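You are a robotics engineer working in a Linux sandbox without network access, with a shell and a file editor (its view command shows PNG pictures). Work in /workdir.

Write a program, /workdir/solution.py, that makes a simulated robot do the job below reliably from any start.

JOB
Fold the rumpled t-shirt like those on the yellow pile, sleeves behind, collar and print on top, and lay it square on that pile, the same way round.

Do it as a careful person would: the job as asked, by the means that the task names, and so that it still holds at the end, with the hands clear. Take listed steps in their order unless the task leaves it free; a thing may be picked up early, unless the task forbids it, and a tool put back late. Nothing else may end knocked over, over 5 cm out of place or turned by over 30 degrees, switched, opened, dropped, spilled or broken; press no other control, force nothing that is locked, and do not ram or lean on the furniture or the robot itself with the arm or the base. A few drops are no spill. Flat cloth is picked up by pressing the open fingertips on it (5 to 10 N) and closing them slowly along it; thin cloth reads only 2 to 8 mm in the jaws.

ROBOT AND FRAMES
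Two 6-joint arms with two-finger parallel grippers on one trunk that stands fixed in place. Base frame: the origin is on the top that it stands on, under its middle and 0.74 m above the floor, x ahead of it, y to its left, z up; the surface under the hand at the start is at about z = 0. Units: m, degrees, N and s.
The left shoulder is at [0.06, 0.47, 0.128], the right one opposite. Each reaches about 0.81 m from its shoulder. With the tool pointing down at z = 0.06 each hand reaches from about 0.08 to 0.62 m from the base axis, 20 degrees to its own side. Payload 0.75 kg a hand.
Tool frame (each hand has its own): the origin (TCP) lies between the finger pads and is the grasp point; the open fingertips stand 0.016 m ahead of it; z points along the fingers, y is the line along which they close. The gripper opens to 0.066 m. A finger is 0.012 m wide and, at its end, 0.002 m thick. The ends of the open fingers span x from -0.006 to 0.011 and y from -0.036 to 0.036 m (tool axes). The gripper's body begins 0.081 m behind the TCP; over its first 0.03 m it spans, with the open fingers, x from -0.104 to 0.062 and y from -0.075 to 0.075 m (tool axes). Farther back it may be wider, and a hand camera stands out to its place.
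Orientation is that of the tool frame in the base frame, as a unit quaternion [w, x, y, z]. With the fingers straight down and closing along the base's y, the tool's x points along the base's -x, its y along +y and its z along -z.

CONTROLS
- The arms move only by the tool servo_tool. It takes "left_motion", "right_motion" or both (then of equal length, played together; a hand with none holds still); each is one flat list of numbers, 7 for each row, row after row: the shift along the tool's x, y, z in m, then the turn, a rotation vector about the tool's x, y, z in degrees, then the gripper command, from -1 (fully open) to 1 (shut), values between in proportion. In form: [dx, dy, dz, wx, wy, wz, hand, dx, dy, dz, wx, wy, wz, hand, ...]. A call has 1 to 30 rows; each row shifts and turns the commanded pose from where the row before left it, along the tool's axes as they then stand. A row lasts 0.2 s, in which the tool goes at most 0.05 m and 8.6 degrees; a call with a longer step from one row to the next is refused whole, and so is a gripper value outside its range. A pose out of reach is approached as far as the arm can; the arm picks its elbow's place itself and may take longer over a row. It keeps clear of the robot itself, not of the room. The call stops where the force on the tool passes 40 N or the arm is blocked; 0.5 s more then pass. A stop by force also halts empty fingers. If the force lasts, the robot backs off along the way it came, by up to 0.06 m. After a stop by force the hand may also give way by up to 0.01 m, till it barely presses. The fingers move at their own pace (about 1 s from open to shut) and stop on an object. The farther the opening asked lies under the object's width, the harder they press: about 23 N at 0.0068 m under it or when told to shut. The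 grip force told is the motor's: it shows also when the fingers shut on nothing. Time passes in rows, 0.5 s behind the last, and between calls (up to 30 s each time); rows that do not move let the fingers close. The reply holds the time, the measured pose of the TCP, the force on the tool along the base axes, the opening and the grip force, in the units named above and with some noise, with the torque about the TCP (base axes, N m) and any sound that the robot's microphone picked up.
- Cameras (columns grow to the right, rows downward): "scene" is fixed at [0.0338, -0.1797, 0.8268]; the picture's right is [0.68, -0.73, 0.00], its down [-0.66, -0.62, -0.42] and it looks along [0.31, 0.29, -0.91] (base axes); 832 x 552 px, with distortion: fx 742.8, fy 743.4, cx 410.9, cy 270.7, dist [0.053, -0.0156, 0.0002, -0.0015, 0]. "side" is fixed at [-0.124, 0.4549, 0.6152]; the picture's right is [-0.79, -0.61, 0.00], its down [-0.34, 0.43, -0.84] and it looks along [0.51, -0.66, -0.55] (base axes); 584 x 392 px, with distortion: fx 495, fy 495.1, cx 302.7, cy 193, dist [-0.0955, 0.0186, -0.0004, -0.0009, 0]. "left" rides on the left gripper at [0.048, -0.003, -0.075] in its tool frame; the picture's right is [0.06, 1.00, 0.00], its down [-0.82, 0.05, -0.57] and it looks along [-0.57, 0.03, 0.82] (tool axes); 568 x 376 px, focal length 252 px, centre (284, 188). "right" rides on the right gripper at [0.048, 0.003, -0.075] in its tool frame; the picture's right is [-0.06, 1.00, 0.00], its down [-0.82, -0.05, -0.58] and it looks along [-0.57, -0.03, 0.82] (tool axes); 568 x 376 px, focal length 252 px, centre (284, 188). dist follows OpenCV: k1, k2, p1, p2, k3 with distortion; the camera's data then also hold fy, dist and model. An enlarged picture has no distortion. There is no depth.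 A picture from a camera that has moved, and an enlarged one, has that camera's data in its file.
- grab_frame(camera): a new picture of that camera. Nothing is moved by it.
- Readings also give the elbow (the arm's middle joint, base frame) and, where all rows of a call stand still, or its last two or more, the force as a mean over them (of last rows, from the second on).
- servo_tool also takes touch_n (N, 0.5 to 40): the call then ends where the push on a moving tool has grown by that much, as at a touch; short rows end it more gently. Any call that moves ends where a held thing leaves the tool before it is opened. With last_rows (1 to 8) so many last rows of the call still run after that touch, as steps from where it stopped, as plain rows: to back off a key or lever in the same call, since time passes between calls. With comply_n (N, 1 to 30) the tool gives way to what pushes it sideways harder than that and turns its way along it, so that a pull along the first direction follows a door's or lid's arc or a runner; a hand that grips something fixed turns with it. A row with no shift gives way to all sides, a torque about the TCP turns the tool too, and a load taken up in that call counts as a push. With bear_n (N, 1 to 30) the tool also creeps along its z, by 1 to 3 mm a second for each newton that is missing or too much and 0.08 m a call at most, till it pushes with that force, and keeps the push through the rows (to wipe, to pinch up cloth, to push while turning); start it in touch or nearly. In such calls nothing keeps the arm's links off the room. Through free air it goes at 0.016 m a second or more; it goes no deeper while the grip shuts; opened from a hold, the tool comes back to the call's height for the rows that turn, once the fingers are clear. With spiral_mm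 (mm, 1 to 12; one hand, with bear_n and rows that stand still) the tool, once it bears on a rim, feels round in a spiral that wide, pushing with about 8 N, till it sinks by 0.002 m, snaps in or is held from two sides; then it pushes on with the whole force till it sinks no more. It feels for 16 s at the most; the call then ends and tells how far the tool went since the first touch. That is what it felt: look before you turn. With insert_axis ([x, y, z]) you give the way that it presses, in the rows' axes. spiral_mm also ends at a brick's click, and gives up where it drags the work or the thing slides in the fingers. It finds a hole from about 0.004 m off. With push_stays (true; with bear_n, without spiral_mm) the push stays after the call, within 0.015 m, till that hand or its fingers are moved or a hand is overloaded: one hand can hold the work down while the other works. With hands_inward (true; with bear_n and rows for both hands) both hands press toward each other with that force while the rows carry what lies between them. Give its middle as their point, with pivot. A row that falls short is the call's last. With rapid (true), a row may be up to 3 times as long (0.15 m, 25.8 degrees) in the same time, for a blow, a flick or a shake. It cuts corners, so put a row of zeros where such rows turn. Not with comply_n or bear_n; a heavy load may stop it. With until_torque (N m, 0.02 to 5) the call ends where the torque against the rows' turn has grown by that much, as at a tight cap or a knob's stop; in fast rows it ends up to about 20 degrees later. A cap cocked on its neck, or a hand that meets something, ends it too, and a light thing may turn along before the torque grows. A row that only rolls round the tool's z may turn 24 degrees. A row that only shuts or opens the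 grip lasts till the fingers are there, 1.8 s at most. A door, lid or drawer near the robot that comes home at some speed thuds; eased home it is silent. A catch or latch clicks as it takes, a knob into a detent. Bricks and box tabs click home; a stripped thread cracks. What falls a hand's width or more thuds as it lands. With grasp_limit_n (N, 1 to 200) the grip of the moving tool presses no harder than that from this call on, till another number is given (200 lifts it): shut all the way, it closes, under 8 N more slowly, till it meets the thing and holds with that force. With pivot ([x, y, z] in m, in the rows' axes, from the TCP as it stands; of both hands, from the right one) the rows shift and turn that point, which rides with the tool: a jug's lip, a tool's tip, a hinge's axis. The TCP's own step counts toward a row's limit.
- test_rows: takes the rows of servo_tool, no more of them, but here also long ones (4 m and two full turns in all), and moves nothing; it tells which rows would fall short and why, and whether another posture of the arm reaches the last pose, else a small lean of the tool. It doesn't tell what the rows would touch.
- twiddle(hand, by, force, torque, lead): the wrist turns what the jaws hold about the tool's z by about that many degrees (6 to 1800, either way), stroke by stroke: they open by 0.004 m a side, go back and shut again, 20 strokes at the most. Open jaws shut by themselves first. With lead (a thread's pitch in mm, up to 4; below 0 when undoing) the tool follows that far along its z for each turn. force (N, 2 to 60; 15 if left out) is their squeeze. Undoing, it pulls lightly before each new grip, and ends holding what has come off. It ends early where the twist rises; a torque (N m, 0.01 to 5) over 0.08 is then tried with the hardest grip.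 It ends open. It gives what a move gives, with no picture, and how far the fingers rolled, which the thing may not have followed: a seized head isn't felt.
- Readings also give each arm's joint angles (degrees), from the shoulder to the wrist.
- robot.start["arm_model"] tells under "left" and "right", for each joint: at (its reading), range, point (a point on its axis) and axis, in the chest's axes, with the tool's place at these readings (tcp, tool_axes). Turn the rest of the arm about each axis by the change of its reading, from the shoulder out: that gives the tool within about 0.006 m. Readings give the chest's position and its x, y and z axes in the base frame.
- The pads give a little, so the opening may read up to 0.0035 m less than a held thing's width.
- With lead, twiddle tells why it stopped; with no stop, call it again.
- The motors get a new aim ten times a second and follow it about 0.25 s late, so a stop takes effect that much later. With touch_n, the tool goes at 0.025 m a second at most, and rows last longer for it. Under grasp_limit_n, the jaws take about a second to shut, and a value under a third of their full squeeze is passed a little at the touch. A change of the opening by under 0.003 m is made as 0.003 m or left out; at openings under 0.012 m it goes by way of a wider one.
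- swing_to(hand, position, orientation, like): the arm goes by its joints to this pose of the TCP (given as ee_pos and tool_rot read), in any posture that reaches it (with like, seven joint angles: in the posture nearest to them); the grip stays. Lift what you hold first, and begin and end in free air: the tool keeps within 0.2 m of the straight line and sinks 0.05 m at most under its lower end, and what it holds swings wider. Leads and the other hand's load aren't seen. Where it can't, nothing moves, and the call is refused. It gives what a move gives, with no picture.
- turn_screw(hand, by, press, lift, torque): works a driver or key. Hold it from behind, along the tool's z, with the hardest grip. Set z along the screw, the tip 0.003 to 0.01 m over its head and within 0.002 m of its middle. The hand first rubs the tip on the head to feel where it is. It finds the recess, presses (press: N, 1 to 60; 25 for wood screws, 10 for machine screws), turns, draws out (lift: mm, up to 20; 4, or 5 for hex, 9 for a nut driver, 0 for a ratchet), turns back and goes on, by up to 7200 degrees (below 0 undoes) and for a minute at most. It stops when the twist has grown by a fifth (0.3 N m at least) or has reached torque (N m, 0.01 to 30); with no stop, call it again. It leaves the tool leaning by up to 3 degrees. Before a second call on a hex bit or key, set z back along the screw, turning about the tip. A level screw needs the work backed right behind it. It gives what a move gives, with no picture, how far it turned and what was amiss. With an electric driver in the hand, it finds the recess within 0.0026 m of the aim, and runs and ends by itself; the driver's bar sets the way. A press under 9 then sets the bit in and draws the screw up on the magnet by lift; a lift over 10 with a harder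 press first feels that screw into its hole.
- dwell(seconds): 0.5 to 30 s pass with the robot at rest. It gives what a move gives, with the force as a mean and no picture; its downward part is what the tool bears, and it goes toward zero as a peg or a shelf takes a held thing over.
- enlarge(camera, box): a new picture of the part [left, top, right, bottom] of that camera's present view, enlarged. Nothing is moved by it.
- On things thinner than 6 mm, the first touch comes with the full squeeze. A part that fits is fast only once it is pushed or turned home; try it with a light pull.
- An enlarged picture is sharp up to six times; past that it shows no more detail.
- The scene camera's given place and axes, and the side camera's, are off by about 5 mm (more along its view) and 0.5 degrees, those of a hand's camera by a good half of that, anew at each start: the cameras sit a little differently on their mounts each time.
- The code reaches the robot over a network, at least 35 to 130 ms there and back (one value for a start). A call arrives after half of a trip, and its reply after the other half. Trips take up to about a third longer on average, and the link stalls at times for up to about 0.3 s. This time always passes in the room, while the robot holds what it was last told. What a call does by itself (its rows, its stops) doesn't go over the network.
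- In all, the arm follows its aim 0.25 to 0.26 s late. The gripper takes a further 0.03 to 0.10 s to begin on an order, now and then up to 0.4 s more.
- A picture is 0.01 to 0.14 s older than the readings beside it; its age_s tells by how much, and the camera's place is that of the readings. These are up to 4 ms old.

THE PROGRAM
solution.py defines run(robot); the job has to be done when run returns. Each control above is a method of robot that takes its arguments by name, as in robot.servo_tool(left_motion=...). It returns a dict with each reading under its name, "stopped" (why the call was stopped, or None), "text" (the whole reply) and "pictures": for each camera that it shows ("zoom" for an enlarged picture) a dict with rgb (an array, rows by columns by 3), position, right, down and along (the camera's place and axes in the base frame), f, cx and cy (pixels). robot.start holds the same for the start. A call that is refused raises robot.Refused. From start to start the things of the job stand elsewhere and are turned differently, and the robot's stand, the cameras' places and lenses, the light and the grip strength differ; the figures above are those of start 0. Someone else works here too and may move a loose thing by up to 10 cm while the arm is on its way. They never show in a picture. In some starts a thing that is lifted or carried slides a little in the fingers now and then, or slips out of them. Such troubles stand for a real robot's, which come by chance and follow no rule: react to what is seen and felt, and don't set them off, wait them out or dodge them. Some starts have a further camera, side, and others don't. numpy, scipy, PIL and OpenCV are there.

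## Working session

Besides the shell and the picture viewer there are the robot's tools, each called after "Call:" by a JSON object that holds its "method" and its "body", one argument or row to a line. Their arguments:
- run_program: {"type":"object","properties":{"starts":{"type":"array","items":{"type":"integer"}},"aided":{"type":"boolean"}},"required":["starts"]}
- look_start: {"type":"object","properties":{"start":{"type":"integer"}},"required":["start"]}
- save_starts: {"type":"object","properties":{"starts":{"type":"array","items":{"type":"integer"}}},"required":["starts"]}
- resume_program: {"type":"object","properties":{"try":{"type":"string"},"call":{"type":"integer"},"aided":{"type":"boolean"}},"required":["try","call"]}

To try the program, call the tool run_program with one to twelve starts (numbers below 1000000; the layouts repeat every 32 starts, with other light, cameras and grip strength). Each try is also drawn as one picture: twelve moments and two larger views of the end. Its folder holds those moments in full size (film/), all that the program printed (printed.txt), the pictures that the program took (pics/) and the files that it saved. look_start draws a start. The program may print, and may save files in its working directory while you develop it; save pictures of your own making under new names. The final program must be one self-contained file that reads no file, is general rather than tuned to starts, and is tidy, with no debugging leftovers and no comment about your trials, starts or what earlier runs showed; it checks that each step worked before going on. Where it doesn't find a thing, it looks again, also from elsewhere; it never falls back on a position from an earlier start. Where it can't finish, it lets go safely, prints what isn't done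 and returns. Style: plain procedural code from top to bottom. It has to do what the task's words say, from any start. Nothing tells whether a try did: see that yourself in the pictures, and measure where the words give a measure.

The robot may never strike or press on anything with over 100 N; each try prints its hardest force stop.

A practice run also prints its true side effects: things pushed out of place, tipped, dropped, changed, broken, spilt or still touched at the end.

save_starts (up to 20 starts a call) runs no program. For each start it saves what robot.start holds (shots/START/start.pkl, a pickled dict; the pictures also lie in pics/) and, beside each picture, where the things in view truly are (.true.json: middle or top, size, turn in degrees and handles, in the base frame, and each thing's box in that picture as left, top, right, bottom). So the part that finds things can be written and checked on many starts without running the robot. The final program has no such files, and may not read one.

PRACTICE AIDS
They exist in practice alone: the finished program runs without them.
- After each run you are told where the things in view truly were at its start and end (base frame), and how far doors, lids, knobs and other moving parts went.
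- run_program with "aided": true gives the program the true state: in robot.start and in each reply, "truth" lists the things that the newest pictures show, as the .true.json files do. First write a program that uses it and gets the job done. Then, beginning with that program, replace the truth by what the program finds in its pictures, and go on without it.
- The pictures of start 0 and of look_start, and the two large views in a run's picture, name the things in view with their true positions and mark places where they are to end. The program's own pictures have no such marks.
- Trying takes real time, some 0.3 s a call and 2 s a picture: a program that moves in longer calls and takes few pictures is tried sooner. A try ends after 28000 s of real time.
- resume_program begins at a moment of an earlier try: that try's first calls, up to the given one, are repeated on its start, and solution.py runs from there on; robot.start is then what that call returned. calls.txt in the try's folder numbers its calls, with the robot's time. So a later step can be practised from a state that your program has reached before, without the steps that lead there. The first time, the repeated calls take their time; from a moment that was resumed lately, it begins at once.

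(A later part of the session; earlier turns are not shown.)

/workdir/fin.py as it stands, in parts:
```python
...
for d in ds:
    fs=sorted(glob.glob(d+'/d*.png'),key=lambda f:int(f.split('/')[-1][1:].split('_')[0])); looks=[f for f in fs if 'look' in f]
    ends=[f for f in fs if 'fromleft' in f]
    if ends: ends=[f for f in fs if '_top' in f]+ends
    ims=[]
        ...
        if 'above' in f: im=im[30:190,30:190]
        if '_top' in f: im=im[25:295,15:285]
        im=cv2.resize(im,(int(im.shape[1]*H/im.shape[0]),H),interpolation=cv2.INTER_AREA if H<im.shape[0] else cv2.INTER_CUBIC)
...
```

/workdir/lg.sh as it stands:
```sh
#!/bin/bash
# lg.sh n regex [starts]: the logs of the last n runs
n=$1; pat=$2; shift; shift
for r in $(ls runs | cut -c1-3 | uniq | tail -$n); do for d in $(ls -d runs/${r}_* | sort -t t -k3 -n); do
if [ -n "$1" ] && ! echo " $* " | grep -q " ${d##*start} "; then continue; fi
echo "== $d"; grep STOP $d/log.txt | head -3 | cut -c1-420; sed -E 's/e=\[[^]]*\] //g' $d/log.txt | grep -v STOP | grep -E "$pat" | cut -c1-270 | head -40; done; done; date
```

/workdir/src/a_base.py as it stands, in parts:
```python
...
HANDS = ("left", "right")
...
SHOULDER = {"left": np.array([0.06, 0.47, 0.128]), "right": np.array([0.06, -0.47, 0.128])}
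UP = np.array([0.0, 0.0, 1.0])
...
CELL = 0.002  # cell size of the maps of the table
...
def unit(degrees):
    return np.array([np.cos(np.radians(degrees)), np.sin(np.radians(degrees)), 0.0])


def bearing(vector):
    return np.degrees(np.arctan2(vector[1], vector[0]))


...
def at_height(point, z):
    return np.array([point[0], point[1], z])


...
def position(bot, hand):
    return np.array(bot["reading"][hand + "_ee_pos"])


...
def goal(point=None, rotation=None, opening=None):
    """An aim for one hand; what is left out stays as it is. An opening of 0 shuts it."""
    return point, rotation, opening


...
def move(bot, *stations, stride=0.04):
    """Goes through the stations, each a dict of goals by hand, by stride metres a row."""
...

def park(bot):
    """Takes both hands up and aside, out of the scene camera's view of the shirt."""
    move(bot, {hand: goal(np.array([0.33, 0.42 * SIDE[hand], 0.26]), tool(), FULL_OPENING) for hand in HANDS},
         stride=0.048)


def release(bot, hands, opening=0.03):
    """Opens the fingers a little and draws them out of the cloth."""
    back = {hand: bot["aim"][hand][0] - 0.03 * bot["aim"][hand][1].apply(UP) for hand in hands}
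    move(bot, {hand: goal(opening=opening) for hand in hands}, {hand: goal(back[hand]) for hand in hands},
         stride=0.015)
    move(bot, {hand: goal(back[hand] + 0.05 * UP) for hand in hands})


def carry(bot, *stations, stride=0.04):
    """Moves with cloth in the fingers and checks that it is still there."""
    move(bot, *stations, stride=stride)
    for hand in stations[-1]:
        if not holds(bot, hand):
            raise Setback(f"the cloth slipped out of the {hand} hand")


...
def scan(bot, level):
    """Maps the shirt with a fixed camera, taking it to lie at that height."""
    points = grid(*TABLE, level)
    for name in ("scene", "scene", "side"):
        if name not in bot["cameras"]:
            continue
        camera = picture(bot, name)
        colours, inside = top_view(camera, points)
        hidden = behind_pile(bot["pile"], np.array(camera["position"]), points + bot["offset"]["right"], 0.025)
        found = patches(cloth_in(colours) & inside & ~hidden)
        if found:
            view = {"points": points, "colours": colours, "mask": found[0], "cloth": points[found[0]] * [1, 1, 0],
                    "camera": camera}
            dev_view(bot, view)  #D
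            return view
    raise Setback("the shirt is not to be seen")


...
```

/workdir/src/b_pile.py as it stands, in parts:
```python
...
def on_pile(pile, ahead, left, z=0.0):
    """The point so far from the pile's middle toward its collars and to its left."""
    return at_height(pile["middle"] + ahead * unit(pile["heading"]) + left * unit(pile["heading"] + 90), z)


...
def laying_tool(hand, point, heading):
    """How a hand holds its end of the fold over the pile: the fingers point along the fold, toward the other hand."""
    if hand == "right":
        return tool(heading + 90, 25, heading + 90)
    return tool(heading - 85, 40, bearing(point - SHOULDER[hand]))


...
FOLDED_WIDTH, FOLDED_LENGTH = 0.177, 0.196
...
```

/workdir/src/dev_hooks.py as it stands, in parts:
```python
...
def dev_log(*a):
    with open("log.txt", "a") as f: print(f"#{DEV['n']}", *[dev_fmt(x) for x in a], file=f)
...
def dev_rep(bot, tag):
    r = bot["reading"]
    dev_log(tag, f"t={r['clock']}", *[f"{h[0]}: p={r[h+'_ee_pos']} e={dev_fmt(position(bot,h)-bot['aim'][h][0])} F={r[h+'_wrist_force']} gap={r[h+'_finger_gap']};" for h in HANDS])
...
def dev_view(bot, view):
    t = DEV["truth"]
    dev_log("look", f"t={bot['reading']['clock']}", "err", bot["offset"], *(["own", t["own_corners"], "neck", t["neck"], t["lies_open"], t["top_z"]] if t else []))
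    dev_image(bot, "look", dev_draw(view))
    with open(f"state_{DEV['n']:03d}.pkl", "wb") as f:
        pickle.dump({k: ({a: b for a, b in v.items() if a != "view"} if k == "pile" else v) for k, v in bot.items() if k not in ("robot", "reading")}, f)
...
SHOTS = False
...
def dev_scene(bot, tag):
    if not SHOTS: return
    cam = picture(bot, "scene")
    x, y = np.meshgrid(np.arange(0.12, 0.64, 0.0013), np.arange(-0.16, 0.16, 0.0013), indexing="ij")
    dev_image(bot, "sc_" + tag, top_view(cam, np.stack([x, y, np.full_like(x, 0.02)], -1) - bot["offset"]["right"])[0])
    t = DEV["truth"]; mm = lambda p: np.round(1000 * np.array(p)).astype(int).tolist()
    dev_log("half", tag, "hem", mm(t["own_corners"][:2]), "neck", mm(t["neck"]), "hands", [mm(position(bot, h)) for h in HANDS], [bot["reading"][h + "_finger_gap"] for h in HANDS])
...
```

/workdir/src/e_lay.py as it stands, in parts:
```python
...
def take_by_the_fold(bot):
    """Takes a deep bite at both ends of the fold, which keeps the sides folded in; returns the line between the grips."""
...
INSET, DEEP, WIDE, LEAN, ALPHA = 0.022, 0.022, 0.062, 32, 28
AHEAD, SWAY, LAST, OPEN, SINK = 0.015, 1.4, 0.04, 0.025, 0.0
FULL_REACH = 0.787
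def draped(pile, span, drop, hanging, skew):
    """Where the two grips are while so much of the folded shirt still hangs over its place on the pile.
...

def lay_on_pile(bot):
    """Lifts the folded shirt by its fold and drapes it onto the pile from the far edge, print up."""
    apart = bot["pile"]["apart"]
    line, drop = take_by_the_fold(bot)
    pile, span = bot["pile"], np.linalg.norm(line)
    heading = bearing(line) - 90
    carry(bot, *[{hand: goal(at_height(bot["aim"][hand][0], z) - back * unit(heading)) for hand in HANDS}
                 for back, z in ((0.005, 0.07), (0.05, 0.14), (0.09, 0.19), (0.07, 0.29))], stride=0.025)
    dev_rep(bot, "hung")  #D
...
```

View /workdir/v/a.png

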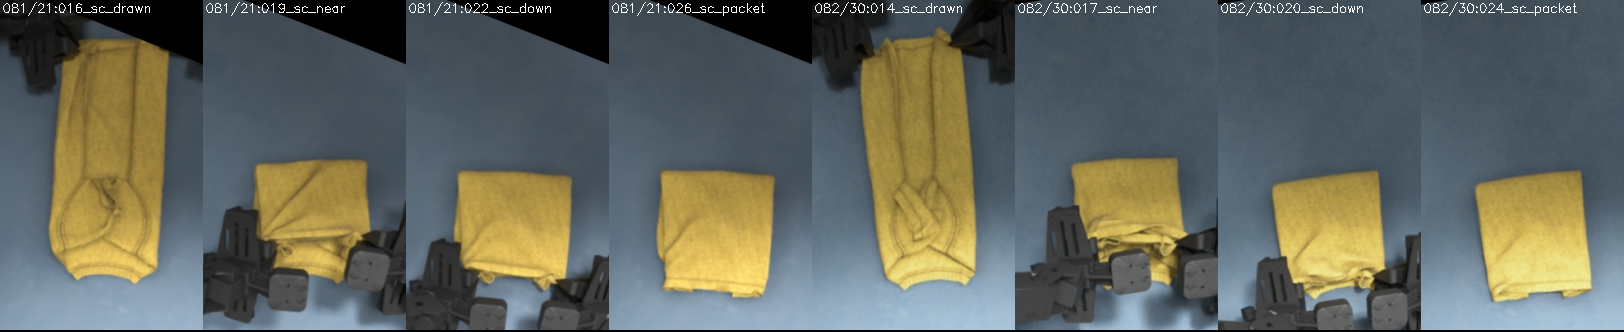

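```bash
cd /workdir; python3 - <<'E'
s=open('/workdir/src/e_lay.py').read()
a=s.index('def lay_on_pile')
s=s[:a]+'''def drape(bot, pile, span, drop, offsets):
    """Lets the hanging shirt down on a place, from its far edge toward the robot, and draws it taut."""
    last = draped(pile, span, drop, LAST, 0)["left"] + offsets["left"]
    short = max(np.linalg.norm(last - SHOULDER["left"]) - FULL_REACH, 0) * 1.05 * unit(90)
    stations = []
    for hanging in (drop + 0.025, *np.linspace(drop, LAST, 6)):
        for skew in np.arange(0, 30, 0.5):
            grips = {hand: point + short + offsets[hand] for hand, point in draped(pile, span, drop, hanging, skew).items()}
            if np.linalg.norm(grips["left"] - SHOULDER["left"]) < FULL_REACH:
                break
        stations.append({hand: goal(point, laying_tool(hand, point, pile["heading"] + skew))
                         for hand, point in grips.items()})
        if len(stations) == 1: dev_log("station", grips, skew, short)  #D
    stations.append({hand: goal(point - DRAG * unit(pile["heading"]) - SINK * UP) for hand, point in grips.items()})
    carry(bot, stations[0], stride=0.025)
    carry(bot, *stations[1:], stride=0.02)
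    dev_rep(bot, "laid")  #D


def hang(bot, heading, steps):
    carry(bot, *[{hand: goal(at_height(bot["aim"][hand][0], z) + ahead * unit(heading)) for hand in HANDS}
                 for ahead, z in steps], stride=0.025)


def try_out(bot, span, drop):
    """Drapes the shirt on the table first. Returns how far ahead and to the left of its aim the collar end falls."""
    place = {"middle": np.array([0.32, -0.01, 0.0]), "heading": 0.0, "top": 0.0}
    drape(bot, place, span, drop, bot["offset"])
    dev_scene(bot, "trial")  #D
    cloth = scan(bot, 0.02)["cloth"] - place["middle"]
    end = cloth[np.abs(cloth[:, 1]) < 0.08, 0].max()
    edges = [cloth[np.abs(cloth[:, 0] - end + back) < CELL, 1] for back in np.arange(0.035, 0.08, 0.005)]
    hang(bot, 0, ((0.02, 0.08), (0.06, 0.15), (0.09, 0.2), (0.07, 0.29)))
    miss = end - FOLDED_LENGTH / 2, np.mean([(edge.max() + edge.min()) / 2 for edge in edges])
    dev_log("trial", miss, np.mean([np.ptp(edge) for edge in edges]))  #D
    return miss


def lay_on_pile(bot):
    """Lifts the folded shirt by its fold and drapes it onto the pile from the far edge, print up."""
    line, drop = take_by_the_fold(bot)
    span = np.linalg.norm(line)
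    hang(bot, bearing(line) - 90, ((-0.005, 0.07), (-0.05, 0.14), (-0.09, 0.19), (-0.07, 0.29)))
    pile = bot["pile"]
    if TRIAL:
        ahead, left = try_out(bot, span, drop)
        turn = -np.degrees(np.arctan(np.clip(left, -0.035, 0.035) / 0.12))
        grip_line = on_pile(pile, -0.075 - np.clip(ahead, -0.03, 0.03) / 2, 0)
        pile = {**pile, "middle": grip_line + 0.075 * unit(pile["heading"] + turn), "heading": pile["heading"] + turn}
    drape(bot, pile, span, drop, {"left": pile["apart"], "right": np.zeros(3)})
    move(bot, {hand: goal(opening=OPEN) for hand in HANDS},
         {hand: goal(bot["aim"][hand][0] - STROKE * unit(pile["heading"])) for hand in HANDS}, stride=0.012)
    release(bot, HANDS)


STROKE, DRAG, TRIAL = 0.02, 0.015, True
'''
s=s.replace("0.015, 1.4, 0.04, 0.025, 0.0","0.015, 1.4, 0.04, 0.025, 0.003")
open('/workdir/src/e_lay.py','w').write(s)
s=open('/workdir/src/dev_hooks.py').read()
s=s.replace("    if not SHOTS: return\n",'    if not SHOTS and tag != "trial": return\n')
open('/workdir/src/dev_hooks.py','w').write(s)
s=open('/workdir/fin.py').read()
s=s.replace("ends=[f for f in fs if '_top' in f]+ends","ends=[f for f in fs if 'trial' in f]+[f for f in fs if '_top' in f]+ends").replace("        if '_top' in f:","        if 'trial' in f: im=im[130:370]\n        if '_top' in f:")
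s=s.replace("looks=[f for f in fs if 'look' in f]","looks=[f for f in fs if 'look' in f]")
open('/workdir/fin.py','w').write(s)
s=open('/workdir/src/a_base.py').read()
s=s.replace('''    park(bot)
    return scan(bot, level)
''','''    park(bot)
    view = scan(bot, level)
    dev_view(bot, view)  #D
    return view
''').replace('''            view = {"points": points, "colours": colours, "mask": found[0], "cloth": points[found[0]] * [1, 1, 0],
                    "camera": camera}
            dev_view(bot, view)  #D
            return view
''','''            return {"points": points, "colours": colours, "mask": found[0], "cloth": points[found[0]] * [1, 1, 0]}
''')
open('/workdir/src/a_base.py','w').write(s)
E
./mk.sh exp9.txt
```

```text
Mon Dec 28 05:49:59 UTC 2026
```

Call:
{"method": "run_program", "body": {
  "starts": [1,3,7,9,13,21,30],
  "aided": true
}}

```text
start 1: the program ran to its end; ended at 236 s after 148 calls; force stops 0; side effects: none; picture: runs/083_start1/film.png
truly, at the start (base frame, m): yellow t-shirt middle [0.313, 0.096, 0.023], its own corners (two of the hem, then the upper outer ends) [[0.404, 0.09, 0.002], [0.353, 0.166, 0.015], [0.285, 0.197, 0.011], [0.318, -0.011, 0.001]], the middle of its top edge [0.22, 0.159, 0.015], 24% lying open; folded yellow t-shirt middle [0.303, -0.315, 0.051], turned -90.0 degrees; folded yellow t-shirt middle [0.303, -0.321, 0.03], turned -89.0 degrees; folded white t-shirt middle [0.323, 0.507, 0.071], turned -91.0 degrees; folded yellow t-shirt middle [0.308, -0.316, 0.01], turned -91.0 degrees; folded white t-shirt middle [0.324, 0.504, 0.05], turned -90.0 degrees; folded white t-shirt middle [0.322, 0.499, 0.03], turned -89.0 degrees; folded white t-shirt middle [0.328,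 0.505, 0.01], turned -91.0 degrees
truly, at the end (base frame, m): yellow t-shirt middle [0.285, -0.306, 0.076], its own corners (two of the hem, then the upper outer ends) [[0.34, -0.237, 0.072], [0.356, -0.371, 0.067], [0.331, -0.297, 0.064], [0.328, -0.282, 0.067]], the middle of its top edge [0.39, -0.308, 0.063], 30% lying open; folded white t-shirt middle [0.323, 0.507, 0.071], turned -91.0 degrees; folded yellow t-shirt middle [0.302, -0.315, 0.051], turned -90.0 degrees; folded white t-shirt middle [0.324, 0.504, 0.05], turned -90.0 degrees; folded yellow t-shirt middle [0.302, -0.321, 0.03], turned -89.0 degrees; folded white t-shirt middle [0.322, 0.499, 0.03], turned -89.0 degrees; folded yellow t-shirt middle [0.308, -0.316, 0.01], turned -91.0 degrees; folded white t-shirt middle [0.328, 0.505, 0.01], turned -91.0 degrees

start 3: the program ran to its end; ended at 222 s after 137 calls; force stops 0; side effects: none; picture: runs/083_start3/film.png
truly, at the start (base frame, m): yellow t-shirt middle [0.351, 0.094, 0.023], its own corners (two of the hem, then the upper outer ends) [[0.442, 0.082, 0.002], [0.396, 0.161, 0.015], [0.329, 0.196, 0.011], [0.35, -0.014, 0.001]], the middle of its top edge [0.262, 0.162, 0.015], 24% lying open; folded yellow t-shirt middle [0.303, -0.315, 0.051], turned -90.0 degrees; folded yellow t-shirt middle [0.303, -0.321, 0.03], turned -89.0 degrees; folded yellow t-shirt middle [0.308, -0.316, 0.01], turned -91.0 degrees; folded white t-shirt middle [0.323, 0.507, 0.071], turned -91.0 degrees; folded white t-shirt middle [0.324, 0.504, 0.05], turned -90.0 degrees; folded white t-shirt middle [0.322, 0.499, 0.03], turned -89.0 degrees; folded white t-shirt middle [0.328, 0.505, 0.01], turned -91.0 degrees
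truly, at the end (base frame, m): yellow t-shirt middle [0.298, -0.317, 0.077], its own corners (two of the hem, then the upper outer ends) [[0.373, -0.242, 0.07], [0.357, -0.363, 0.068], [0.338, -0.325, 0.077], [0.358, -0.313, 0.069]], the middle of its top edge [0.403, -0.339, 0.06], 27% lying open; folded white t-shirt middle [0.323, 0.507, 0.071], turned -91.0 degrees; folded yellow t-shirt middle [0.302, -0.315, 0.051], turned -90.0 degrees; folded white t-shirt middle [0.324, 0.504, 0.05], turned -90.0 degrees; folded white t-shirt middle [0.322, 0.499, 0.03], turned -89.0 degrees; folded yellow t-shirt middle [0.302, -0.321, 0.03], turned -89.0 degrees; folded yellow t-shirt middle [0.308, -0.316, 0.01], turned -91.0 degrees; folded white t-shirt middle [0.328, 0.505, 0.01], turned -91.0 degrees

start 7: the program ran to its end; ended at 224 s after 141 calls; force stops 0; side effects: gift tee is still touched; picture: runs/083_start7/film.png
truly, at the start (base frame, m): yellow t-shirt middle [0.313, 0.035, 0.023], its own corners (two of the hem, then the upper outer ends) [[0.403, 0.046, 0.002], [0.339, 0.111, 0.015], [0.266, 0.128, 0.011], [0.338, -0.07, 0.001]], the middle of its top edge [0.21, 0.079, 0.015], 24% lying open; folded white t-shirt middle [0.273, 0.507, 0.071], turned -91.0 degrees; folded yellow t-shirt middle [0.253, -0.315, 0.051], turned -90.0 degrees; folded white t-shirt middle [0.274, 0.504, 0.05], turned -90.0 degrees; folded yellow t-shirt middle [0.253, -0.321, 0.03], turned -89.0 degrees; folded white t-shirt middle [0.272, 0.499, 0.03], turned -89.0 degrees; folded yellow t-shirt middle [0.258, -0.316, 0.01], turned -91.0 degrees; caddy cross wall middle [0.405, -0.713, 0.037], turned 0.0 degrees; folded white t-shirt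 middle [0.278, 0.505, 0.01], turned -91.0 degrees; caddy cross wall middle [0.405, -0.751, 0.037], turned 0.0 degrees; marker plate middle [0.285, -0.74, 0.008], turned -90.0 degrees; cross wall holder middle [0.405, -0.77, 0.008], turned -90.0 degrees; pink memo block middle [0.195, -0.78, 0.039], turned -90.0 degrees
truly, at the end (base frame, m): yellow t-shirt middle [0.242, -0.344, 0.075], its own corners (two of the hem, then the upper outer ends) [[0.334, -0.313, 0.079], [0.29, -0.404, 0.073], [0.263, -0.358, 0.078], [0.283, -0.354, 0.074]], the middle of its top edge [0.338, -0.389, 0.061], 29% lying open; folded white t-shirt middle [0.273, 0.507, 0.071], turned -91.0 degrees; folded yellow t-shirt middle [0.252, -0.315, 0.051], turned -90.0 degrees; folded white t-shirt middle [0.274, 0.504, 0.05], turned -90.0 degrees; folded white t-shirt middle [0.272, 0.499, 0.03], turned -89.0 degrees; folded yellow t-shirt middle [0.252, -0.321, 0.03], turned -89.0 degrees; folded yellow t-shirt middle [0.258, -0.316, 0.01], turned -91.0 degrees; folded white t-shirt middle [0.278, 0.505, 0.01], turned -91.0 degrees

start 9: the program ran to its end; ended at 233 s after 137 calls; force stops 0; side effects: none; picture: runs/083_start9/film.png
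truly, at the start (base frame, m): yellow t-shirt middle [0.292, 0.055, 0.023], its own corners (two of the hem, then the upper outer ends) [[0.383, 0.062, 0.002], [0.322, 0.13, 0.015], [0.25, 0.151, 0.011], [0.312, -0.05, 0.001]], the middle of its top edge [0.191, 0.104, 0.015], 24% lying open; folded yellow t-shirt middle [0.303, -0.365, 0.051], turned -90.0 degrees; folded yellow t-shirt middle [0.303, -0.371, 0.03], turned -89.0 degrees; folded white t-shirt middle [0.323, 0.457, 0.071], turned -91.0 degrees; folded yellow t-shirt middle [0.308, -0.366, 0.01], turned -91.0 degrees; folded white t-shirt middle [0.324, 0.454, 0.05], turned -90.0 degrees; folded white t-shirt middle [0.322, 0.449, 0.03], turned -89.0 degrees; folded white t-shirt middle [0.328, 0.455, 0.01], turned -91.0 degrees
truly, at the end (base frame, m): yellow t-shirt middle [0.28, -0.363, 0.076], its own corners (two of the hem, then the upper outer ends) [[0.339, -0.316, 0.062], [0.336, -0.403, 0.07], [0.325, -0.366, 0.072], [0.306, -0.352, 0.069]], the middle of its top edge [0.389, -0.376, 0.063], 30% lying open; folded white t-shirt middle [0.323, 0.457, 0.071], turned -91.0 degrees; folded white t-shirt middle [0.324, 0.454, 0.05], turned -90.0 degrees; folded white t-shirt middle [0.322, 0.449, 0.03], turned -89.0 degrees; folded yellow t-shirt middle [0.3, -0.365, 0.051], turned -90.0 degrees; folded white t-shirt middle [0.328, 0.455, 0.01], turned -91.0 degrees; folded yellow t-shirt middle [0.3, -0.371, 0.03], turned -89.0 degrees; folded yellow t-shirt middle [0.306, -0.365, 0.01], turned -91.0 degrees

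start 13: the program ran to its end; ended at 227 s after 154 calls; force stops 0; side effects: none; picture: runs/083_start13/film.png
truly, at the start (base frame, m): yellow t-shirt middle [0.321, 0.117, 0.023], its own corners (two of the hem, then the upper outer ends) [[0.394, 0.172, 0.002], [0.306, 0.197, 0.015], [0.234, 0.175, 0.011], [0.394, 0.039, 0.001]], the middle of its top edge [0.209, 0.105, 0.015], 24% lying open; folded white t-shirt middle [0.323, 0.507, 0.071], turned -91.0 degrees; folded white t-shirt middle [0.323, 0.504, 0.05], turned -90.0 degrees; folded white t-shirt middle [0.322, 0.499, 0.03], turned -89.0 degrees; folded yellow t-shirt middle [0.303, -0.315, 0.051], turned -90.0 degrees; folded white t-shirt middle [0.327, 0.506, 0.01], turned -91.0 degrees; folded yellow t-shirt middle [0.303, -0.321, 0.03], turned -89.0 degrees; folded yellow t-shirt middle [0.308, -0.315, 0.01], turned -91.0 degrees
truly, at the end (base frame, m): yellow t-shirt middle [0.296, -0.315, 0.078], its own corners (two of the hem, then the upper outer ends) [[0.387, -0.262, 0.066], [0.351, -0.381, 0.067], [0.324, -0.338, 0.066], [0.323, -0.287, 0.072]], the middle of its top edge [0.397, -0.287, 0.063], 26% lying open; folded yellow t-shirt middle [0.301, -0.313, 0.051], turned -91.0 degrees; folded white t-shirt middle [0.323, 0.507, 0.071], turned -91.0 degrees; folded yellow t-shirt middle [0.301, -0.321, 0.03], turned -89.0 degrees; folded white t-shirt middle [0.323, 0.504, 0.05], turned -90.0 degrees; folded yellow t-shirt middle [0.307, -0.315, 0.01], turned -92.0 degrees; folded white t-shirt middle [0.322, 0.499, 0.03], turned -89.0 degrees; folded white t-shirt middle [0.327, 0.506, 0.01], turned -91.0 degrees

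start 21: the program ran to its end; ended at 239 s after 152 calls; force stops 0; side effects: none; picture: runs/083_start21/film.png
truly, at the start (base frame, m): yellow t-shirt middle [0.274, 0.03, 0.023], its own corners (two of the hem, then the upper outer ends) [[0.365, 0.025, 0.002], [0.314, 0.101, 0.015], [0.245, 0.13, 0.011], [0.28, -0.077, 0.001]], the middle of its top edge [0.18, 0.092, 0.015], 24% lying open; folded yellow t-shirt middle [0.303, -0.365, 0.051], turned -90.0 degrees; folded yellow t-shirt middle [0.303, -0.371, 0.03], turned -89.0 degrees; folded white t-shirt middle [0.323, 0.457, 0.071], turned -91.0 degrees; folded yellow t-shirt middle [0.308, -0.366, 0.01], turned -91.0 degrees; folded white t-shirt middle [0.324, 0.454, 0.05], turned -90.0 degrees; folded white t-shirt middle [0.322, 0.449, 0.03], turned -89.0 degrees; folded white t-shirt middle [0.328, 0.455, 0.01], turned -91.0 degrees
truly, at the end (base frame, m): yellow t-shirt middle [0.284, -0.34, 0.08], its own corners (two of the hem, then the upper outer ends) [[0.367, -0.33, 0.068], [0.346, -0.389, 0.066], [0.309, -0.348, 0.072], [0.293, -0.358, 0.067]], the middle of its top edge [0.374, -0.332, 0.068], 23% lying open; folded white t-shirt middle [0.323, 0.457, 0.071], turned -91.0 degrees; folded white t-shirt middle [0.324, 0.454, 0.05], turned -90.0 degrees; folded white t-shirt middle [0.322, 0.449, 0.03], turned -89.0 degrees; folded yellow t-shirt middle [0.303, -0.365, 0.051], turned -90.0 degrees; folded white t-shirt middle [0.328, 0.455, 0.01], turned -91.0 degrees; folded yellow t-shirt middle [0.302, -0.371, 0.03], turned -89.0 degrees; folded yellow t-shirt middle [0.308, -0.366, 0.01], turned -91.0 degrees

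start 30: the program ran to its end; ended at 246 s after 150 calls; force stops 0; side effects: none; picture: runs/083_start30/film.png
truly, at the start (base frame, m): yellow t-shirt middle [0.333, 0.052, 0.023], its own corners (two of the hem, then the upper outer ends) [[0.423, 0.056, 0.002], [0.365, 0.126, 0.015], [0.293, 0.149, 0.011], [0.349, -0.054, 0.001]], the middle of its top edge [0.233, 0.104, 0.015], 24% lying open; folded yellow t-shirt middle [0.303, -0.315, 0.051], turned -90.0 degrees; folded yellow t-shirt middle [0.303, -0.321, 0.03], turned -89.0 degrees; folded white t-shirt middle [0.323, 0.507, 0.071], turned -91.0 degrees; folded yellow t-shirt middle [0.308, -0.316, 0.01], turned -91.0 degrees; folded white t-shirt middle [0.324, 0.504, 0.05], turned -90.0 degrees; folded white t-shirt middle [0.322, 0.499, 0.03], turned -89.0 degrees; folded white t-shirt middle [0.328, 0.505, 0.01], turned -91.0 degrees
truly, at the end (base frame, m): yellow t-shirt middle [0.268, -0.317, 0.078], its own corners (two of the hem, then the upper outer ends) [[0.362, -0.304, 0.07], [0.367, -0.35, 0.077], [0.314, -0.294, 0.09], [0.275, -0.32, 0.066]], the middle of its top edge [0.356, -0.34, 0.081], 23% lying open; folded white t-shirt middle [0.323, 0.507, 0.071], turned -91.0 degrees; folded white t-shirt middle [0.324, 0.504, 0.05], turned -90.0 degrees; folded yellow t-shirt middle [0.302, -0.315, 0.051], turned -90.0 degrees; folded white t-shirt middle [0.322, 0.499, 0.03], turned -89.0 degrees; folded yellow t-shirt middle [0.302, -0.321, 0.03], turned -89.0 degrees; folded yellow t-shirt middle [0.308, -0.316, 0.01], turned -91.0 degrees; folded white t-shirt middle [0.328, 0.505, 0.01], turned -91.0 degrees
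```

```bash
cd /workdir; ./lg.sh 1 'END|Setback:|Error|[0-9] trial|half (fr|sl)|packet|pile fine'; ./fin.py last 190
```

```text
== runs/083_start1
#98 half frame {hem=[0.1907, -0.0252, 0.0] heading=3.6791} 0.1590
#100 half slant 3.6766 0.2079
#116 pile fine [0.3036, -0.3162, 0.0] -0.7639 [-0.004, -0.01, 0.0]
#120 packet {middlheading=1.2454 length=0.2000 width=0.2054} 1.1457
#137 trial [0.0080 -0.0107] 0.2022
#145 END top 0.0980 neck [87 7] hem [[37 78] [53 -56]] cuffs [[28 18] [25 33]] mid [-18 9] corners [[-104 86] [-98 -75] [79 -87] [70 98]]
== runs/083_start3
#87 half frame {hem=[0.207, -0.0361, 0.0] heading=4.9713} 0.1470
#89 half slant 4.9650 0.1978
#105 pile fine [0.3049, -0.3099, 0.0] -0.7639 [-0.014, -0.018, 0.0]
#109 packet {middlheading=3.6522 length=0.1908 width=0.1941} 6.8606
#126 trial [-0.0040 -0.0079] 0.1976
#134 END top 0.1130 neck [100 -24] hem [[70 73] [54 -48]] cuffs [[35 -10] [55 2]] mid [-5 -2] corners [[-91 -77] [84 -88] [78 82] [-73 69]]
== runs/083_start7
#92 half frame {hem=[0.2013, -0.0258, 0.0] heading=6.5846} 0.1506
#94 half slant 1.3206 0.1915
#110 pile fine [0.2479, -0.3027, 0.0] -3.0529 [0.0, -0.026, 0.0]
#114 packet {middlheading=5.7106 length=0.1871 width=0.1980} 6.8507
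#130 trial [-0.0160 0.0184] 0.1702
#138 END top 0.1060 neck [85 -74] hem [[81 2] [37 -89]] cuffs [[10 -43] [30 -39]] mid [-11 -29] corners [[-107 -89] [71 -110] [86 43] [-55 70]]
== runs/083_start9
#89 half frame {hem=[0.1834, -0.0199, 0.0] heading=1.9676} 0.1346
#91 half slant -0.6877 0.1987
#107 pile fine [0.3067, -0.3617, 0.0] -0.7639 [0.0, -0.006, 0.0]
#111 packet {middlheading=3.0128 length=0.1968 width=0.1907} 3.8158
#126 trial [-0.0160 0.0107] 0.1649
#134 END top 0.1040 neck [86 -11] hem [[36 49] [33 -38]] cuffs [[22 -1] [3 13]] mid [-23 2] corners [[-116 -67] [62 -100] [90 65] [-69 104]]
== runs/083_start13
#102 half frame {hem=[0.1983, -0.0016, 0.0] heading=0.8851} 0.1573
#104 half slant 0.8851 0.1837
#120 pile fine [0.2955, -0.3277, 0.0] 1.5275 [0.004, -0.004, 0.0]
#124 packet {middlheading=-2.6026 length=0.1915 width=0.1857} -2.2904
#143 trial [0.0040 0.0008] 0.1980
#151 END top 0.1080 neck [94 28] hem [[84 53] [48 -66]] cuffs [[21 -23] [20 28]] mid [-7 0] corners [[-84 63] [-93 -72] [98 -66] [98 77]]
== runs/083_start21
#92 half frame {hem=[0.214, -0.0062, 0.0] heading=-1.5533} 0.1385
#94 half slant -5.3714 0.1841
#110 pile fine [0.2999, -0.3705, 0.0] 0.7639 [0.018, 0.014, 0.0]
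#114 packet {middlheading=0.0000 length=0.1860 width=0.1760} 1.0503
#141 trial [-0.0200 0.0151] 0.1502
#149 END top 0.1120 neck [71 33] hem [[64 35] [43 -24]] cuffs [[6 17] [-10 7]] mid [-19 25] corners [[-91 -51] [38 -56] [80 94] [-79 106]]
== runs/083_start30
#102 half frame {hem=[0.2215, -0.0359, 0.0] heading=5.1462} 0.1381
#104 half slant 5.1393 0.1853
#120 pile fine [0.301, -0.3121, 0.0] 0.7639 [0.004, -0.01, 0.0]
#124 packet {middlheading=7.8533 length=0.2102 width=0.1756} 5.8448
#139 trial [-0.0440 -0.0026] 0.1682
#147 END top 0.1070 neck [53 -25] hem [[59 11] [64 -35]] cuffs [[11 21] [-28 -5]] mid [-35 -2] corners [[-103 -69] [30 -93] [72 23] [-93 87]]
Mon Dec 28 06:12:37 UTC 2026
```

View /workdir/v/a.png

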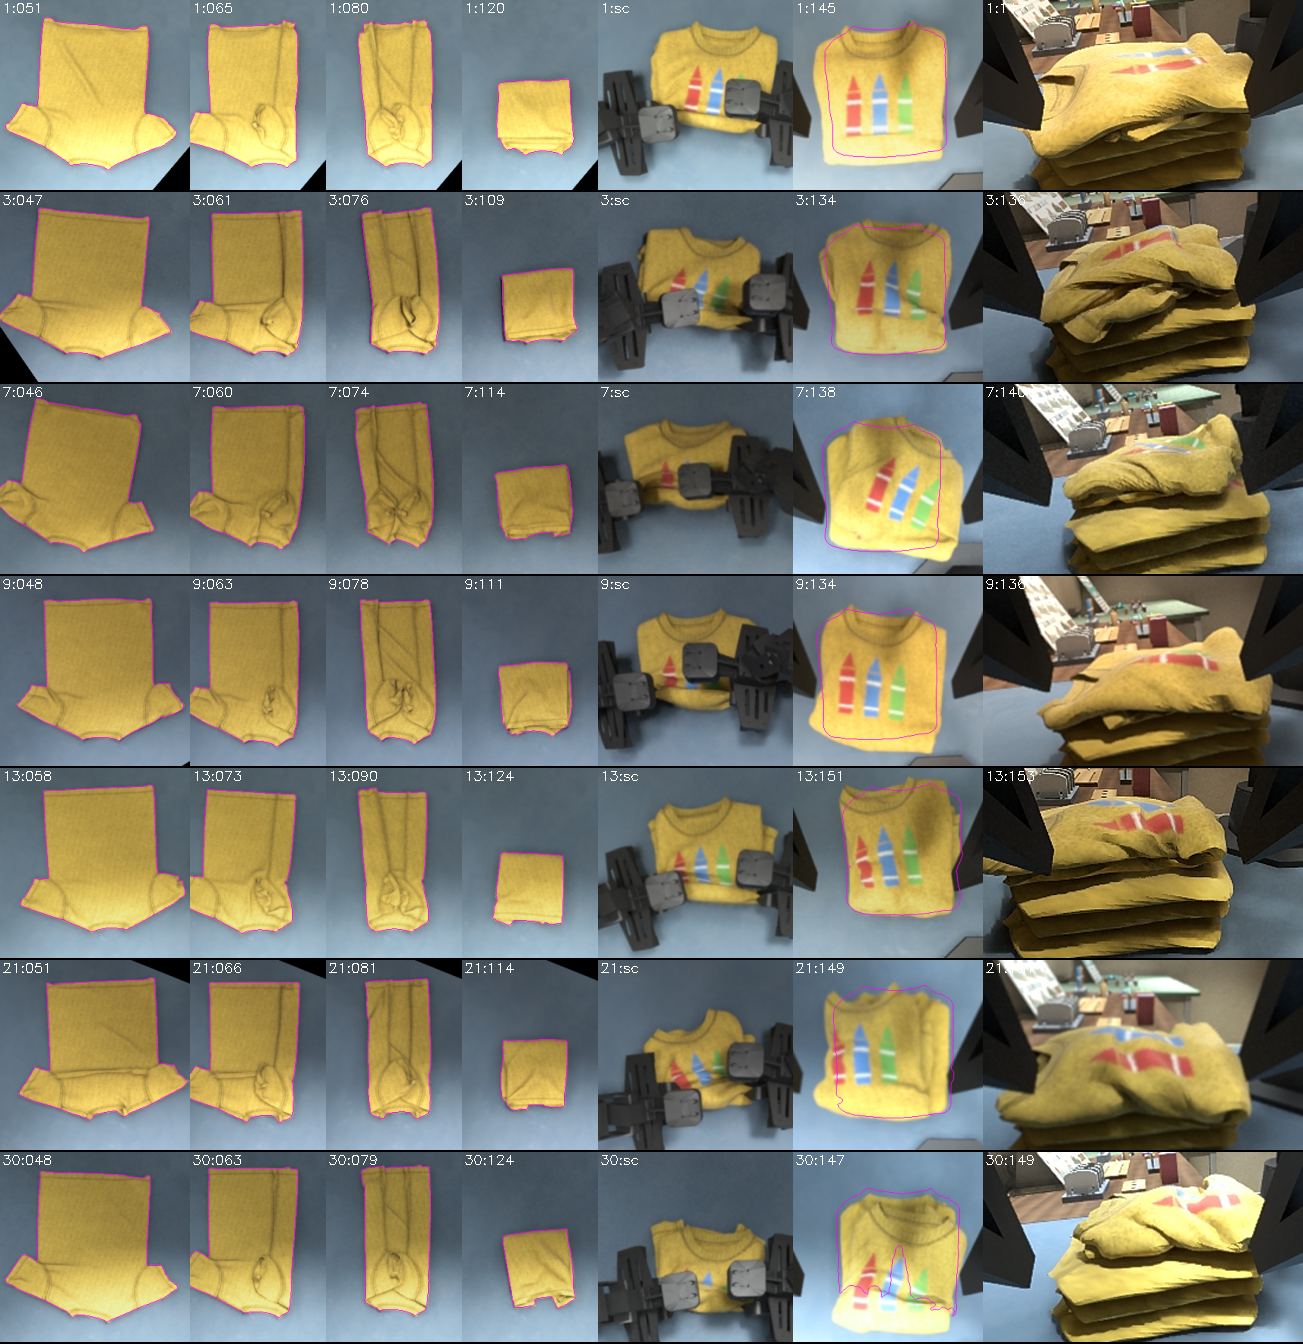

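```bash
cd /workdir; for s in 1 3 7 9 13 21 30; do echo == $s; awk '/pile fine/{f=1} f' runs/083_start$s/log.txt | grep -E 'look|match|pinch|station|laid|STOP' | sed -E 's/t=[0-9.]+ //; s/ F=\[[^]]*\]//g; s/err \{[^}]*\}//; s/\], \[[-0-9., ]*\], \[[-0-9., ]*\]\] neck/]] neck/' | cut -c1-200; done
```

```text
== 1
#120 look  own [[0.2200 0.0600 0.0140] [0.2130 -0.0870 0.0070] [0.3070 -0.0310 0.0270] [0.2740 -0.0080 0.0180]] neck [0.2110 -0.0380 0.0020] 0.3100 0.0360
#122 match left [0.3633, 0.0621] shift [0.0, 0.002] total [0.014, -0.008] score 0.9125
#123 match right [0.3663, -0.086] shift [0.0, -0.012] total [0.01, -0.018] score 0.9358
#131 pinch l: p=[0.3778, 0.0532, 0.0199] miss=[0.0005, -0.0009] Fz=4.5 gap=0.007; r: p=[0.3768, -0.1028, 0.0206] miss=[0.0005, 0.0012] Fz=4.3 gap=0.0081;
#132 station {left=[0.447, 0.055, 0.217] right=[0.443, -0.096, 0.217]} 0.0000 [0.0, 0.0, 0.0]
#134 laid l: p=[0.2667, 0.0512, 0.0396] e=[0.0047, -0.0038, 0.0048] gap=0.007; r: p=[0.2603, -0.0941, 0.0314] e=[0.0023, 0.0019, -0.0034] gap=0.0081;
#137 station {left=[0.3978, -0.2247, 0.2736] right=[0.4193, -0.3616, 0.2801]} 2.5000 [0.0, 0.0, 0.0]
#139 laid l: p=[0.2353, -0.2524, 0.0936] e=[0.0172, -0.0013, -0.0012] gap=0.0067; r: p=[0.2352, -0.3853, 0.0946] e=[0.002, 0.0034, -0.0002] gap=0.0081;
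== 3
#109 look  own [[0.2080 0.0370 0.0170] [0.2210 -0.0600 0.0100] [0.2870 -0.0260 0.0230] [0.2660 -0.0280 0.0210]] neck [0.2120 -0.0290 0.0020] 0.2900 0.0430
#111 match left [0.3607, 0.0514] shift [0.002, 0.014] total [0.0, 0.021] score 0.9821
#112 match right [0.3782, -0.0943] shift [-0.002, -0.008] total [-0.003, 0.007] score 0.9748
#120 pinch l: p=[0.361, 0.0738, 0.0167] miss=[0.0003, 0.0014] Fz=3.8 gap=0.0075; r: p=[0.3737, -0.0867, 0.0265] miss=[-0.0015, 0.0006] Fz=4.7 gap=0.0072;
#121 station {left=[0.432, 0.0774, 0.2078] right=[0.431, -0.0724, 0.2078]} 0.0000 [0.0, 0.0, 0.0]
#123 laid l: p=[0.2595, 0.0751, 0.0419] e=[0.0032, -0.0023, 0.0071] gap=0.0075; r: p=[0.2584, -0.0721, 0.0355] e=[0.0031, 0.0003, 0.0007] gap=0.0069;
#126 station {left=[0.3954, -0.2271, 0.2629] right=[0.4259, -0.3547, 0.2719]} 3.5000 [0.0, 0.0, 0.0]
#128 laid l: p=[0.2416, -0.2518, 0.091] e=[0.0153, 0.0012, -0.0038] gap=0.0075; r: p=[0.2479, -0.3808, 0.0976] e=[-0.0001, 0.0008, 0.0028] gap=0.0066;
== 7
#114 look  own [[0.2000 0.0270 0.0060] [0.2070 -0.0690 0.0140] [0.2760 -0.0190 0.0150] [0.2770 0.0140 0.0190]] neck [0.2150 -0.0280 0.0020] 0.3000 0.0350
#116 match left [0.3466, 0.0692] shift [0.0, 0.012] total [0.006, 0.021] score 0.9683
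#117 match right [0.3649, -0.083] shift [0.002, 0.002] total [0.012, 0.019] score 0.9769
#124 pinch l: p=[0.3534, 0.0892, 0.026] miss=[0.0008, -0.001] Fz=4.2 gap=0.0076; r: p=[0.3757, -0.0649, 0.0341] miss=[-0.0012, -0.0009] Fz=4.8 gap=0.0084;
#125 station {left=[0.439, 0.0816, 0.2041] right=[0.444, -0.0686, 0.2041]} 0.0000 [0.0, 0.0, 0.0]
#127 laid l: p=[0.2721, 0.0799, 0.0397] e=[0.0051, -0.0017, 0.0049] gap=0.0076; r: p=[0.2788, -0.0702, 0.0353] e=[0.0068, -0.0016, 0.0005] gap=0.0084;
#130 station {left=[0.3699, -0.2421, 0.2487] right=[0.3638, -0.3671, 0.274]} 9.5000 [0.0, 0.0, 0.0]
#132 laid l: p=[0.2233, -0.2524, 0.0854] e=[0.011, 0.001, -0.0094] gap=0.0073; r: p=[0.1864, -0.378, 0.0989] e=[0.0054, -0.0006, 0.0041] gap=0.0081;
== 9
#111 look  own [[0.1960 0.0220 0.0100] [0.2060 -0.0540 0.0080] [0.2650 -0.0350 0.0280] [0.2820 -0.0060 0.0310]] neck [0.2020 -0.0090 0.0020] 0.2900 0.0390
#113 match left [0.3432, 0.0604] shift [-0.002, 0.002] total [0.013, 0.004] score 0.9659
#114 match right [0.3528, -0.0836] shift [-0.004, -0.004] total [0.012, 0.009] score 0.9744
#120 pinch l: p=[0.3558, 0.0649, 0.03] miss=[-0.0004, 0.0005] Fz=4.5 gap=0.0084; r: p=[0.3636, -0.0744, 0.031] miss=[-0.0012, 0.0002] Fz=5.4 gap=0.0075;
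#121 station {left=[0.447, 0.0651, 0.2138] right=[0.447, -0.0711, 0.2138]} 0.0000 [0.0, 0.0, 0.0]
#123 laid l: p=[0.2677, 0.0645, 0.0417] e=[0.0024, -0.0006, 0.0069] gap=0.0078; r: p=[0.2691, -0.0707, 0.0334] e=[0.0038, 0.0004, -0.0014] gap=0.0072;
#126 station {left=[0.4003, -0.2294, 0.2458] right=[0.4248, -0.3599, 0.2856]} 16.0000 [0.0, 0.009, 0.0]
#128 laid l: p=[0.2632, -0.2844, 0.0895] e=[0.0099, 0.0023, -0.0053] gap=0.0081; r: p=[0.2421, -0.4232, 0.0955] e=[0.0035, 0.001, 0.0007] gap=0.0072;
== 13
#124 look  own [[0.1920 0.0580 0.0030] [0.1990 -0.0620 0.0050] [0.2940 -0.0430 0.0160] [0.2680 0.0190 0.0210]] neck [0.2070 0.0070 0.0020] 0.2700 0.0360
#126 match left [0.3541, 0.0578] shift [-0.004, 0.01] total [0.0, 0.005] score 0.9749
#127 match right [0.349, -0.0687] shift [-0.004, -0.01] total [-0.002, -0.022] score 0.9412
#137 pinch l: p=[0.3532, 0.063, 0.0225] miss=[-0.0009, 0.0002] Fz=4.5 gap=0.0076; r: p=[0.3459, -0.0911, 0.0153] miss=[-0.0011, -0.0004] Fz=4.0 gap=0.0061;
#138 station {left=[0.435, 0.0533, 0.2085] right=[0.433, -0.0903, 0.2085]} 0.0000 [0.0, 0.0, 0.0]
#140 laid l: p=[0.2638, 0.0508, 0.0411] e=[0.0053, -0.0025, 0.0063] gap=0.007; r: p=[0.2579, -0.0913, 0.0314] e=[0.0014, -0.001, -0.0034] gap=0.0057;
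#143 station {left=[0.3942, -0.2289, 0.2577] right=[0.4101, -0.3486, 0.2754]} 8.0000 [0.0, 0.0, 0.0]
#145 laid l: p=[0.2514, -0.2689, 0.0932] e=[0.0187, 0.0013, -0.0016] gap=0.0069; r: p=[0.233, -0.3928, 0.0955] e=[0.0017, -0.0001, 0.0007] gap=0.0056;
== 21
#114 look  own [[0.2000 0.0140 0.0020] [0.2130 -0.0380 0.0050] [0.3000 -0.0220 0.0200] [0.2750 -0.0370 0.0090]] neck [0.2310 -0.0060 0.0020] 0.2600 0.0390
#116 match left [0.3654, 0.05] shift [-0.006, -0.008] total [-0.009, -0.004] score 0.9595
#117 match right [0.3678, -0.078] shift [-0.002, -0.01] total [-0.009, -0.009] score 0.9646
#126 pinch l: p=[0.3546, 0.0458, 0.0373] miss=[-0.0018, -0.0002] Fz=6.5 gap=0.009; r: p=[0.3594, -0.0862, 0.0203] miss=[0.0006, 0.0008] Fz=3.1 gap=0.0048;
#135 pinch r: p=[0.3568, -0.0831, 0.0189] miss=[0.0009, 0.0011] Fz=5.9 gap=0.0074;
#136 station {left=[0.427, 0.054, 0.203] right=[0.425, -0.078, 0.203]} 0.0000 [0.0, 0.0, 0.0]
#138 laid l: p=[0.2607, 0.051, 0.0416] e=[0.0046, -0.003, 0.0068] gap=0.0086; r: p=[0.2554, -0.0764, 0.0311] e=[0.0013, 0.0016, -0.0037] gap=0.007;
#141 station {left=[0.4136, -0.2226, 0.2356] right=[0.4181, -0.3569, 0.2731]} 17.0000 [0.0, 0.016, 0.0]
#143 laid l: p=[0.2834, -0.2795, 0.0883] e=[0.0064, 0.0002, -0.0065] gap=0.0086; r: p=[0.243, -0.4183, 0.0952] e=[-0.0017, 0.0026, 0.0004] gap=0.007;
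== 30
#124 look  own [[0.1860 -0.0050 0.0020] [0.1810 -0.0840 0.0040] [0.2800 0.0120 0.0110] [0.2760 -0.0250 0.0240]] neck [0.2150 -0.0420 0.0020] 0.2800 0.0450
#126 match left [0.3608, 0.0487] shift [0.0, -0.004] total [-0.014, -0.006] score 0.9663
#127 match right [0.374, -0.0801] shift [0.004, -0.01] total [-0.012, -0.01] score 0.9730
#133 pinch l: p=[0.3461, 0.0438, 0.0313] miss=[-0.0007, 0.0011] Fz=4.6 gap=0.0084; r: p=[0.3577, -0.0891, 0.0322] miss=[-0.0043, 0.001] Fz=5.0 gap=0.0088;
#134 station {left=[0.419, 0.0507, 0.2272] right=[0.419, -0.0797, 0.2272]} 0.0000 [0.0, 0.0, 0.0]
#136 laid l: p=[0.2296, 0.0488, 0.0398] e=[0.0058, -0.0019, 0.005] gap=0.0078; r: p=[0.2266, -0.0773, 0.0381] e=[0.0028, 0.0024, 0.0033] gap=0.0086;
#139 station {left=[0.4156, -0.213, 0.2769] right=[0.4328, -0.3296, 0.2938]} 7.5000 [0.0, 0.0, 0.0]
#141 laid l: p=[0.2586, -0.2553, 0.0952] e=[0.023, 0.0031, 0.0004] gap=0.0076; r: p=[0.2407, -0.375, 0.0997] e=[0.0046, 0.0028, 0.0049] gap=0.0086;
```

```bash
cd /workdir; python3 - <<'E'
import cv2
im=cv2.imread('runs/083_start7/film.png'); print(im.shape)
h=im.shape[0]
cv2.imwrite('v/a.png',im[int(h*0.55):])
E
```

```text
(1000, 1280, 3)
```

View /workdir/v/a.png

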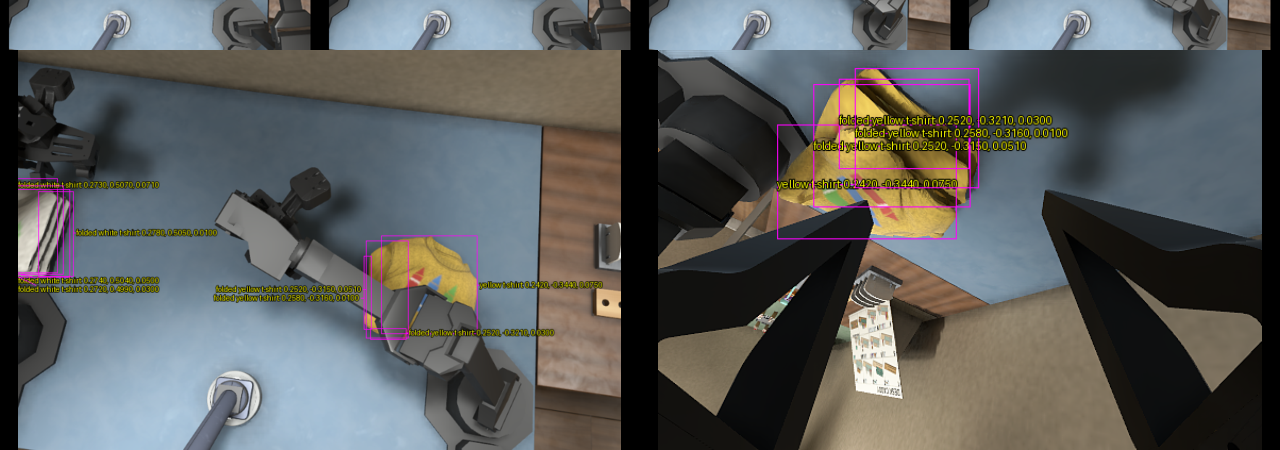

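```bash
cd /workdir; python3 - <<'E'
s=open('/workdir/src/e_lay.py').read()
a=s.index('def drape(')
b=s.index('def hang(')
s=s[:a]+'''def track(bot, grips, heading, stride):
    """Carries the cloth to the grips, aiming ahead by as much as the hands now trail."""
    station = {}
    for hand, point in grips.items():
        aim = point - np.clip(position(bot, hand) - bot["aim"][hand][0], -0.025, 0.025)
        reach = aim - SHOULDER[hand]
        aim = SHOULDER[hand] + reach * min(FULL_REACH / np.linalg.norm(reach), 1)
        station[hand] = goal(aim, laying_tool(hand, aim, heading))
    carry(bot, station, stride=stride)
    dev_log("track", *[np.round(1000 * (position(bot, h) - grips[h])) for h in HANDS])  #D


def drape(bot, pile, span, drop, offsets):
    """Lets the hanging shirt down on a place, from its far edge toward the robot, and draws it taut."""
    last = draped(pile, span, drop, LAST, 0)["left"] + offsets["left"]
    short = (max(np.linalg.norm(last - SHOULDER["left"]) - FULL_REACH, 0) * 1.05 + LEFTWARD) * unit(90)
    for hanging in (drop + 0.04, drop + 0.02, *np.linspace(drop, LAST, 6)):
        for skew in np.arange(0, 30, 0.5):
            grips = {hand: point + short + offsets[hand] for hand, point in draped(pile, span, drop, hanging, skew).items()}
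            if np.linalg.norm(grips["left"] - SHOULDER["left"]) < FULL_REACH:
                break
        if hanging == drop: dev_log("station", grips, skew, short)  #D
        track(bot, grips, pile["heading"] + skew, 0.02)
    track(bot, {hand: point - DRAG * unit(pile["heading"]) - SINK * UP for hand, point in grips.items()}, pile["heading"], 0.01)
    dev_rep(bot, "laid")  #D


'''+s[b:]
s=s.replace("STROKE, DRAG, TRIAL = 0.02, 0.015, True","STROKE, DRAG, TRIAL, LEFTWARD = 0.02, 0.01, False, 0.0")
s=s.replace("    span = np.linalg.norm(line)\n","    span = np.linalg.norm(line) + 0.006\n")
s=s.replace("0.015, 1.4, 0.04, 0.025, 0.003","0.01, 1.0, 0.04, 0.025, 0.003")
open('/workdir/src/e_lay.py','w').write(s)
E
printf 'START=6,SWAY=1.0\nSTART=6,SWAY=0.5\nSTART=22\n' > variants.txt; ./mk.sh exp16.txt
```

```text
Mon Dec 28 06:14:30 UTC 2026
```

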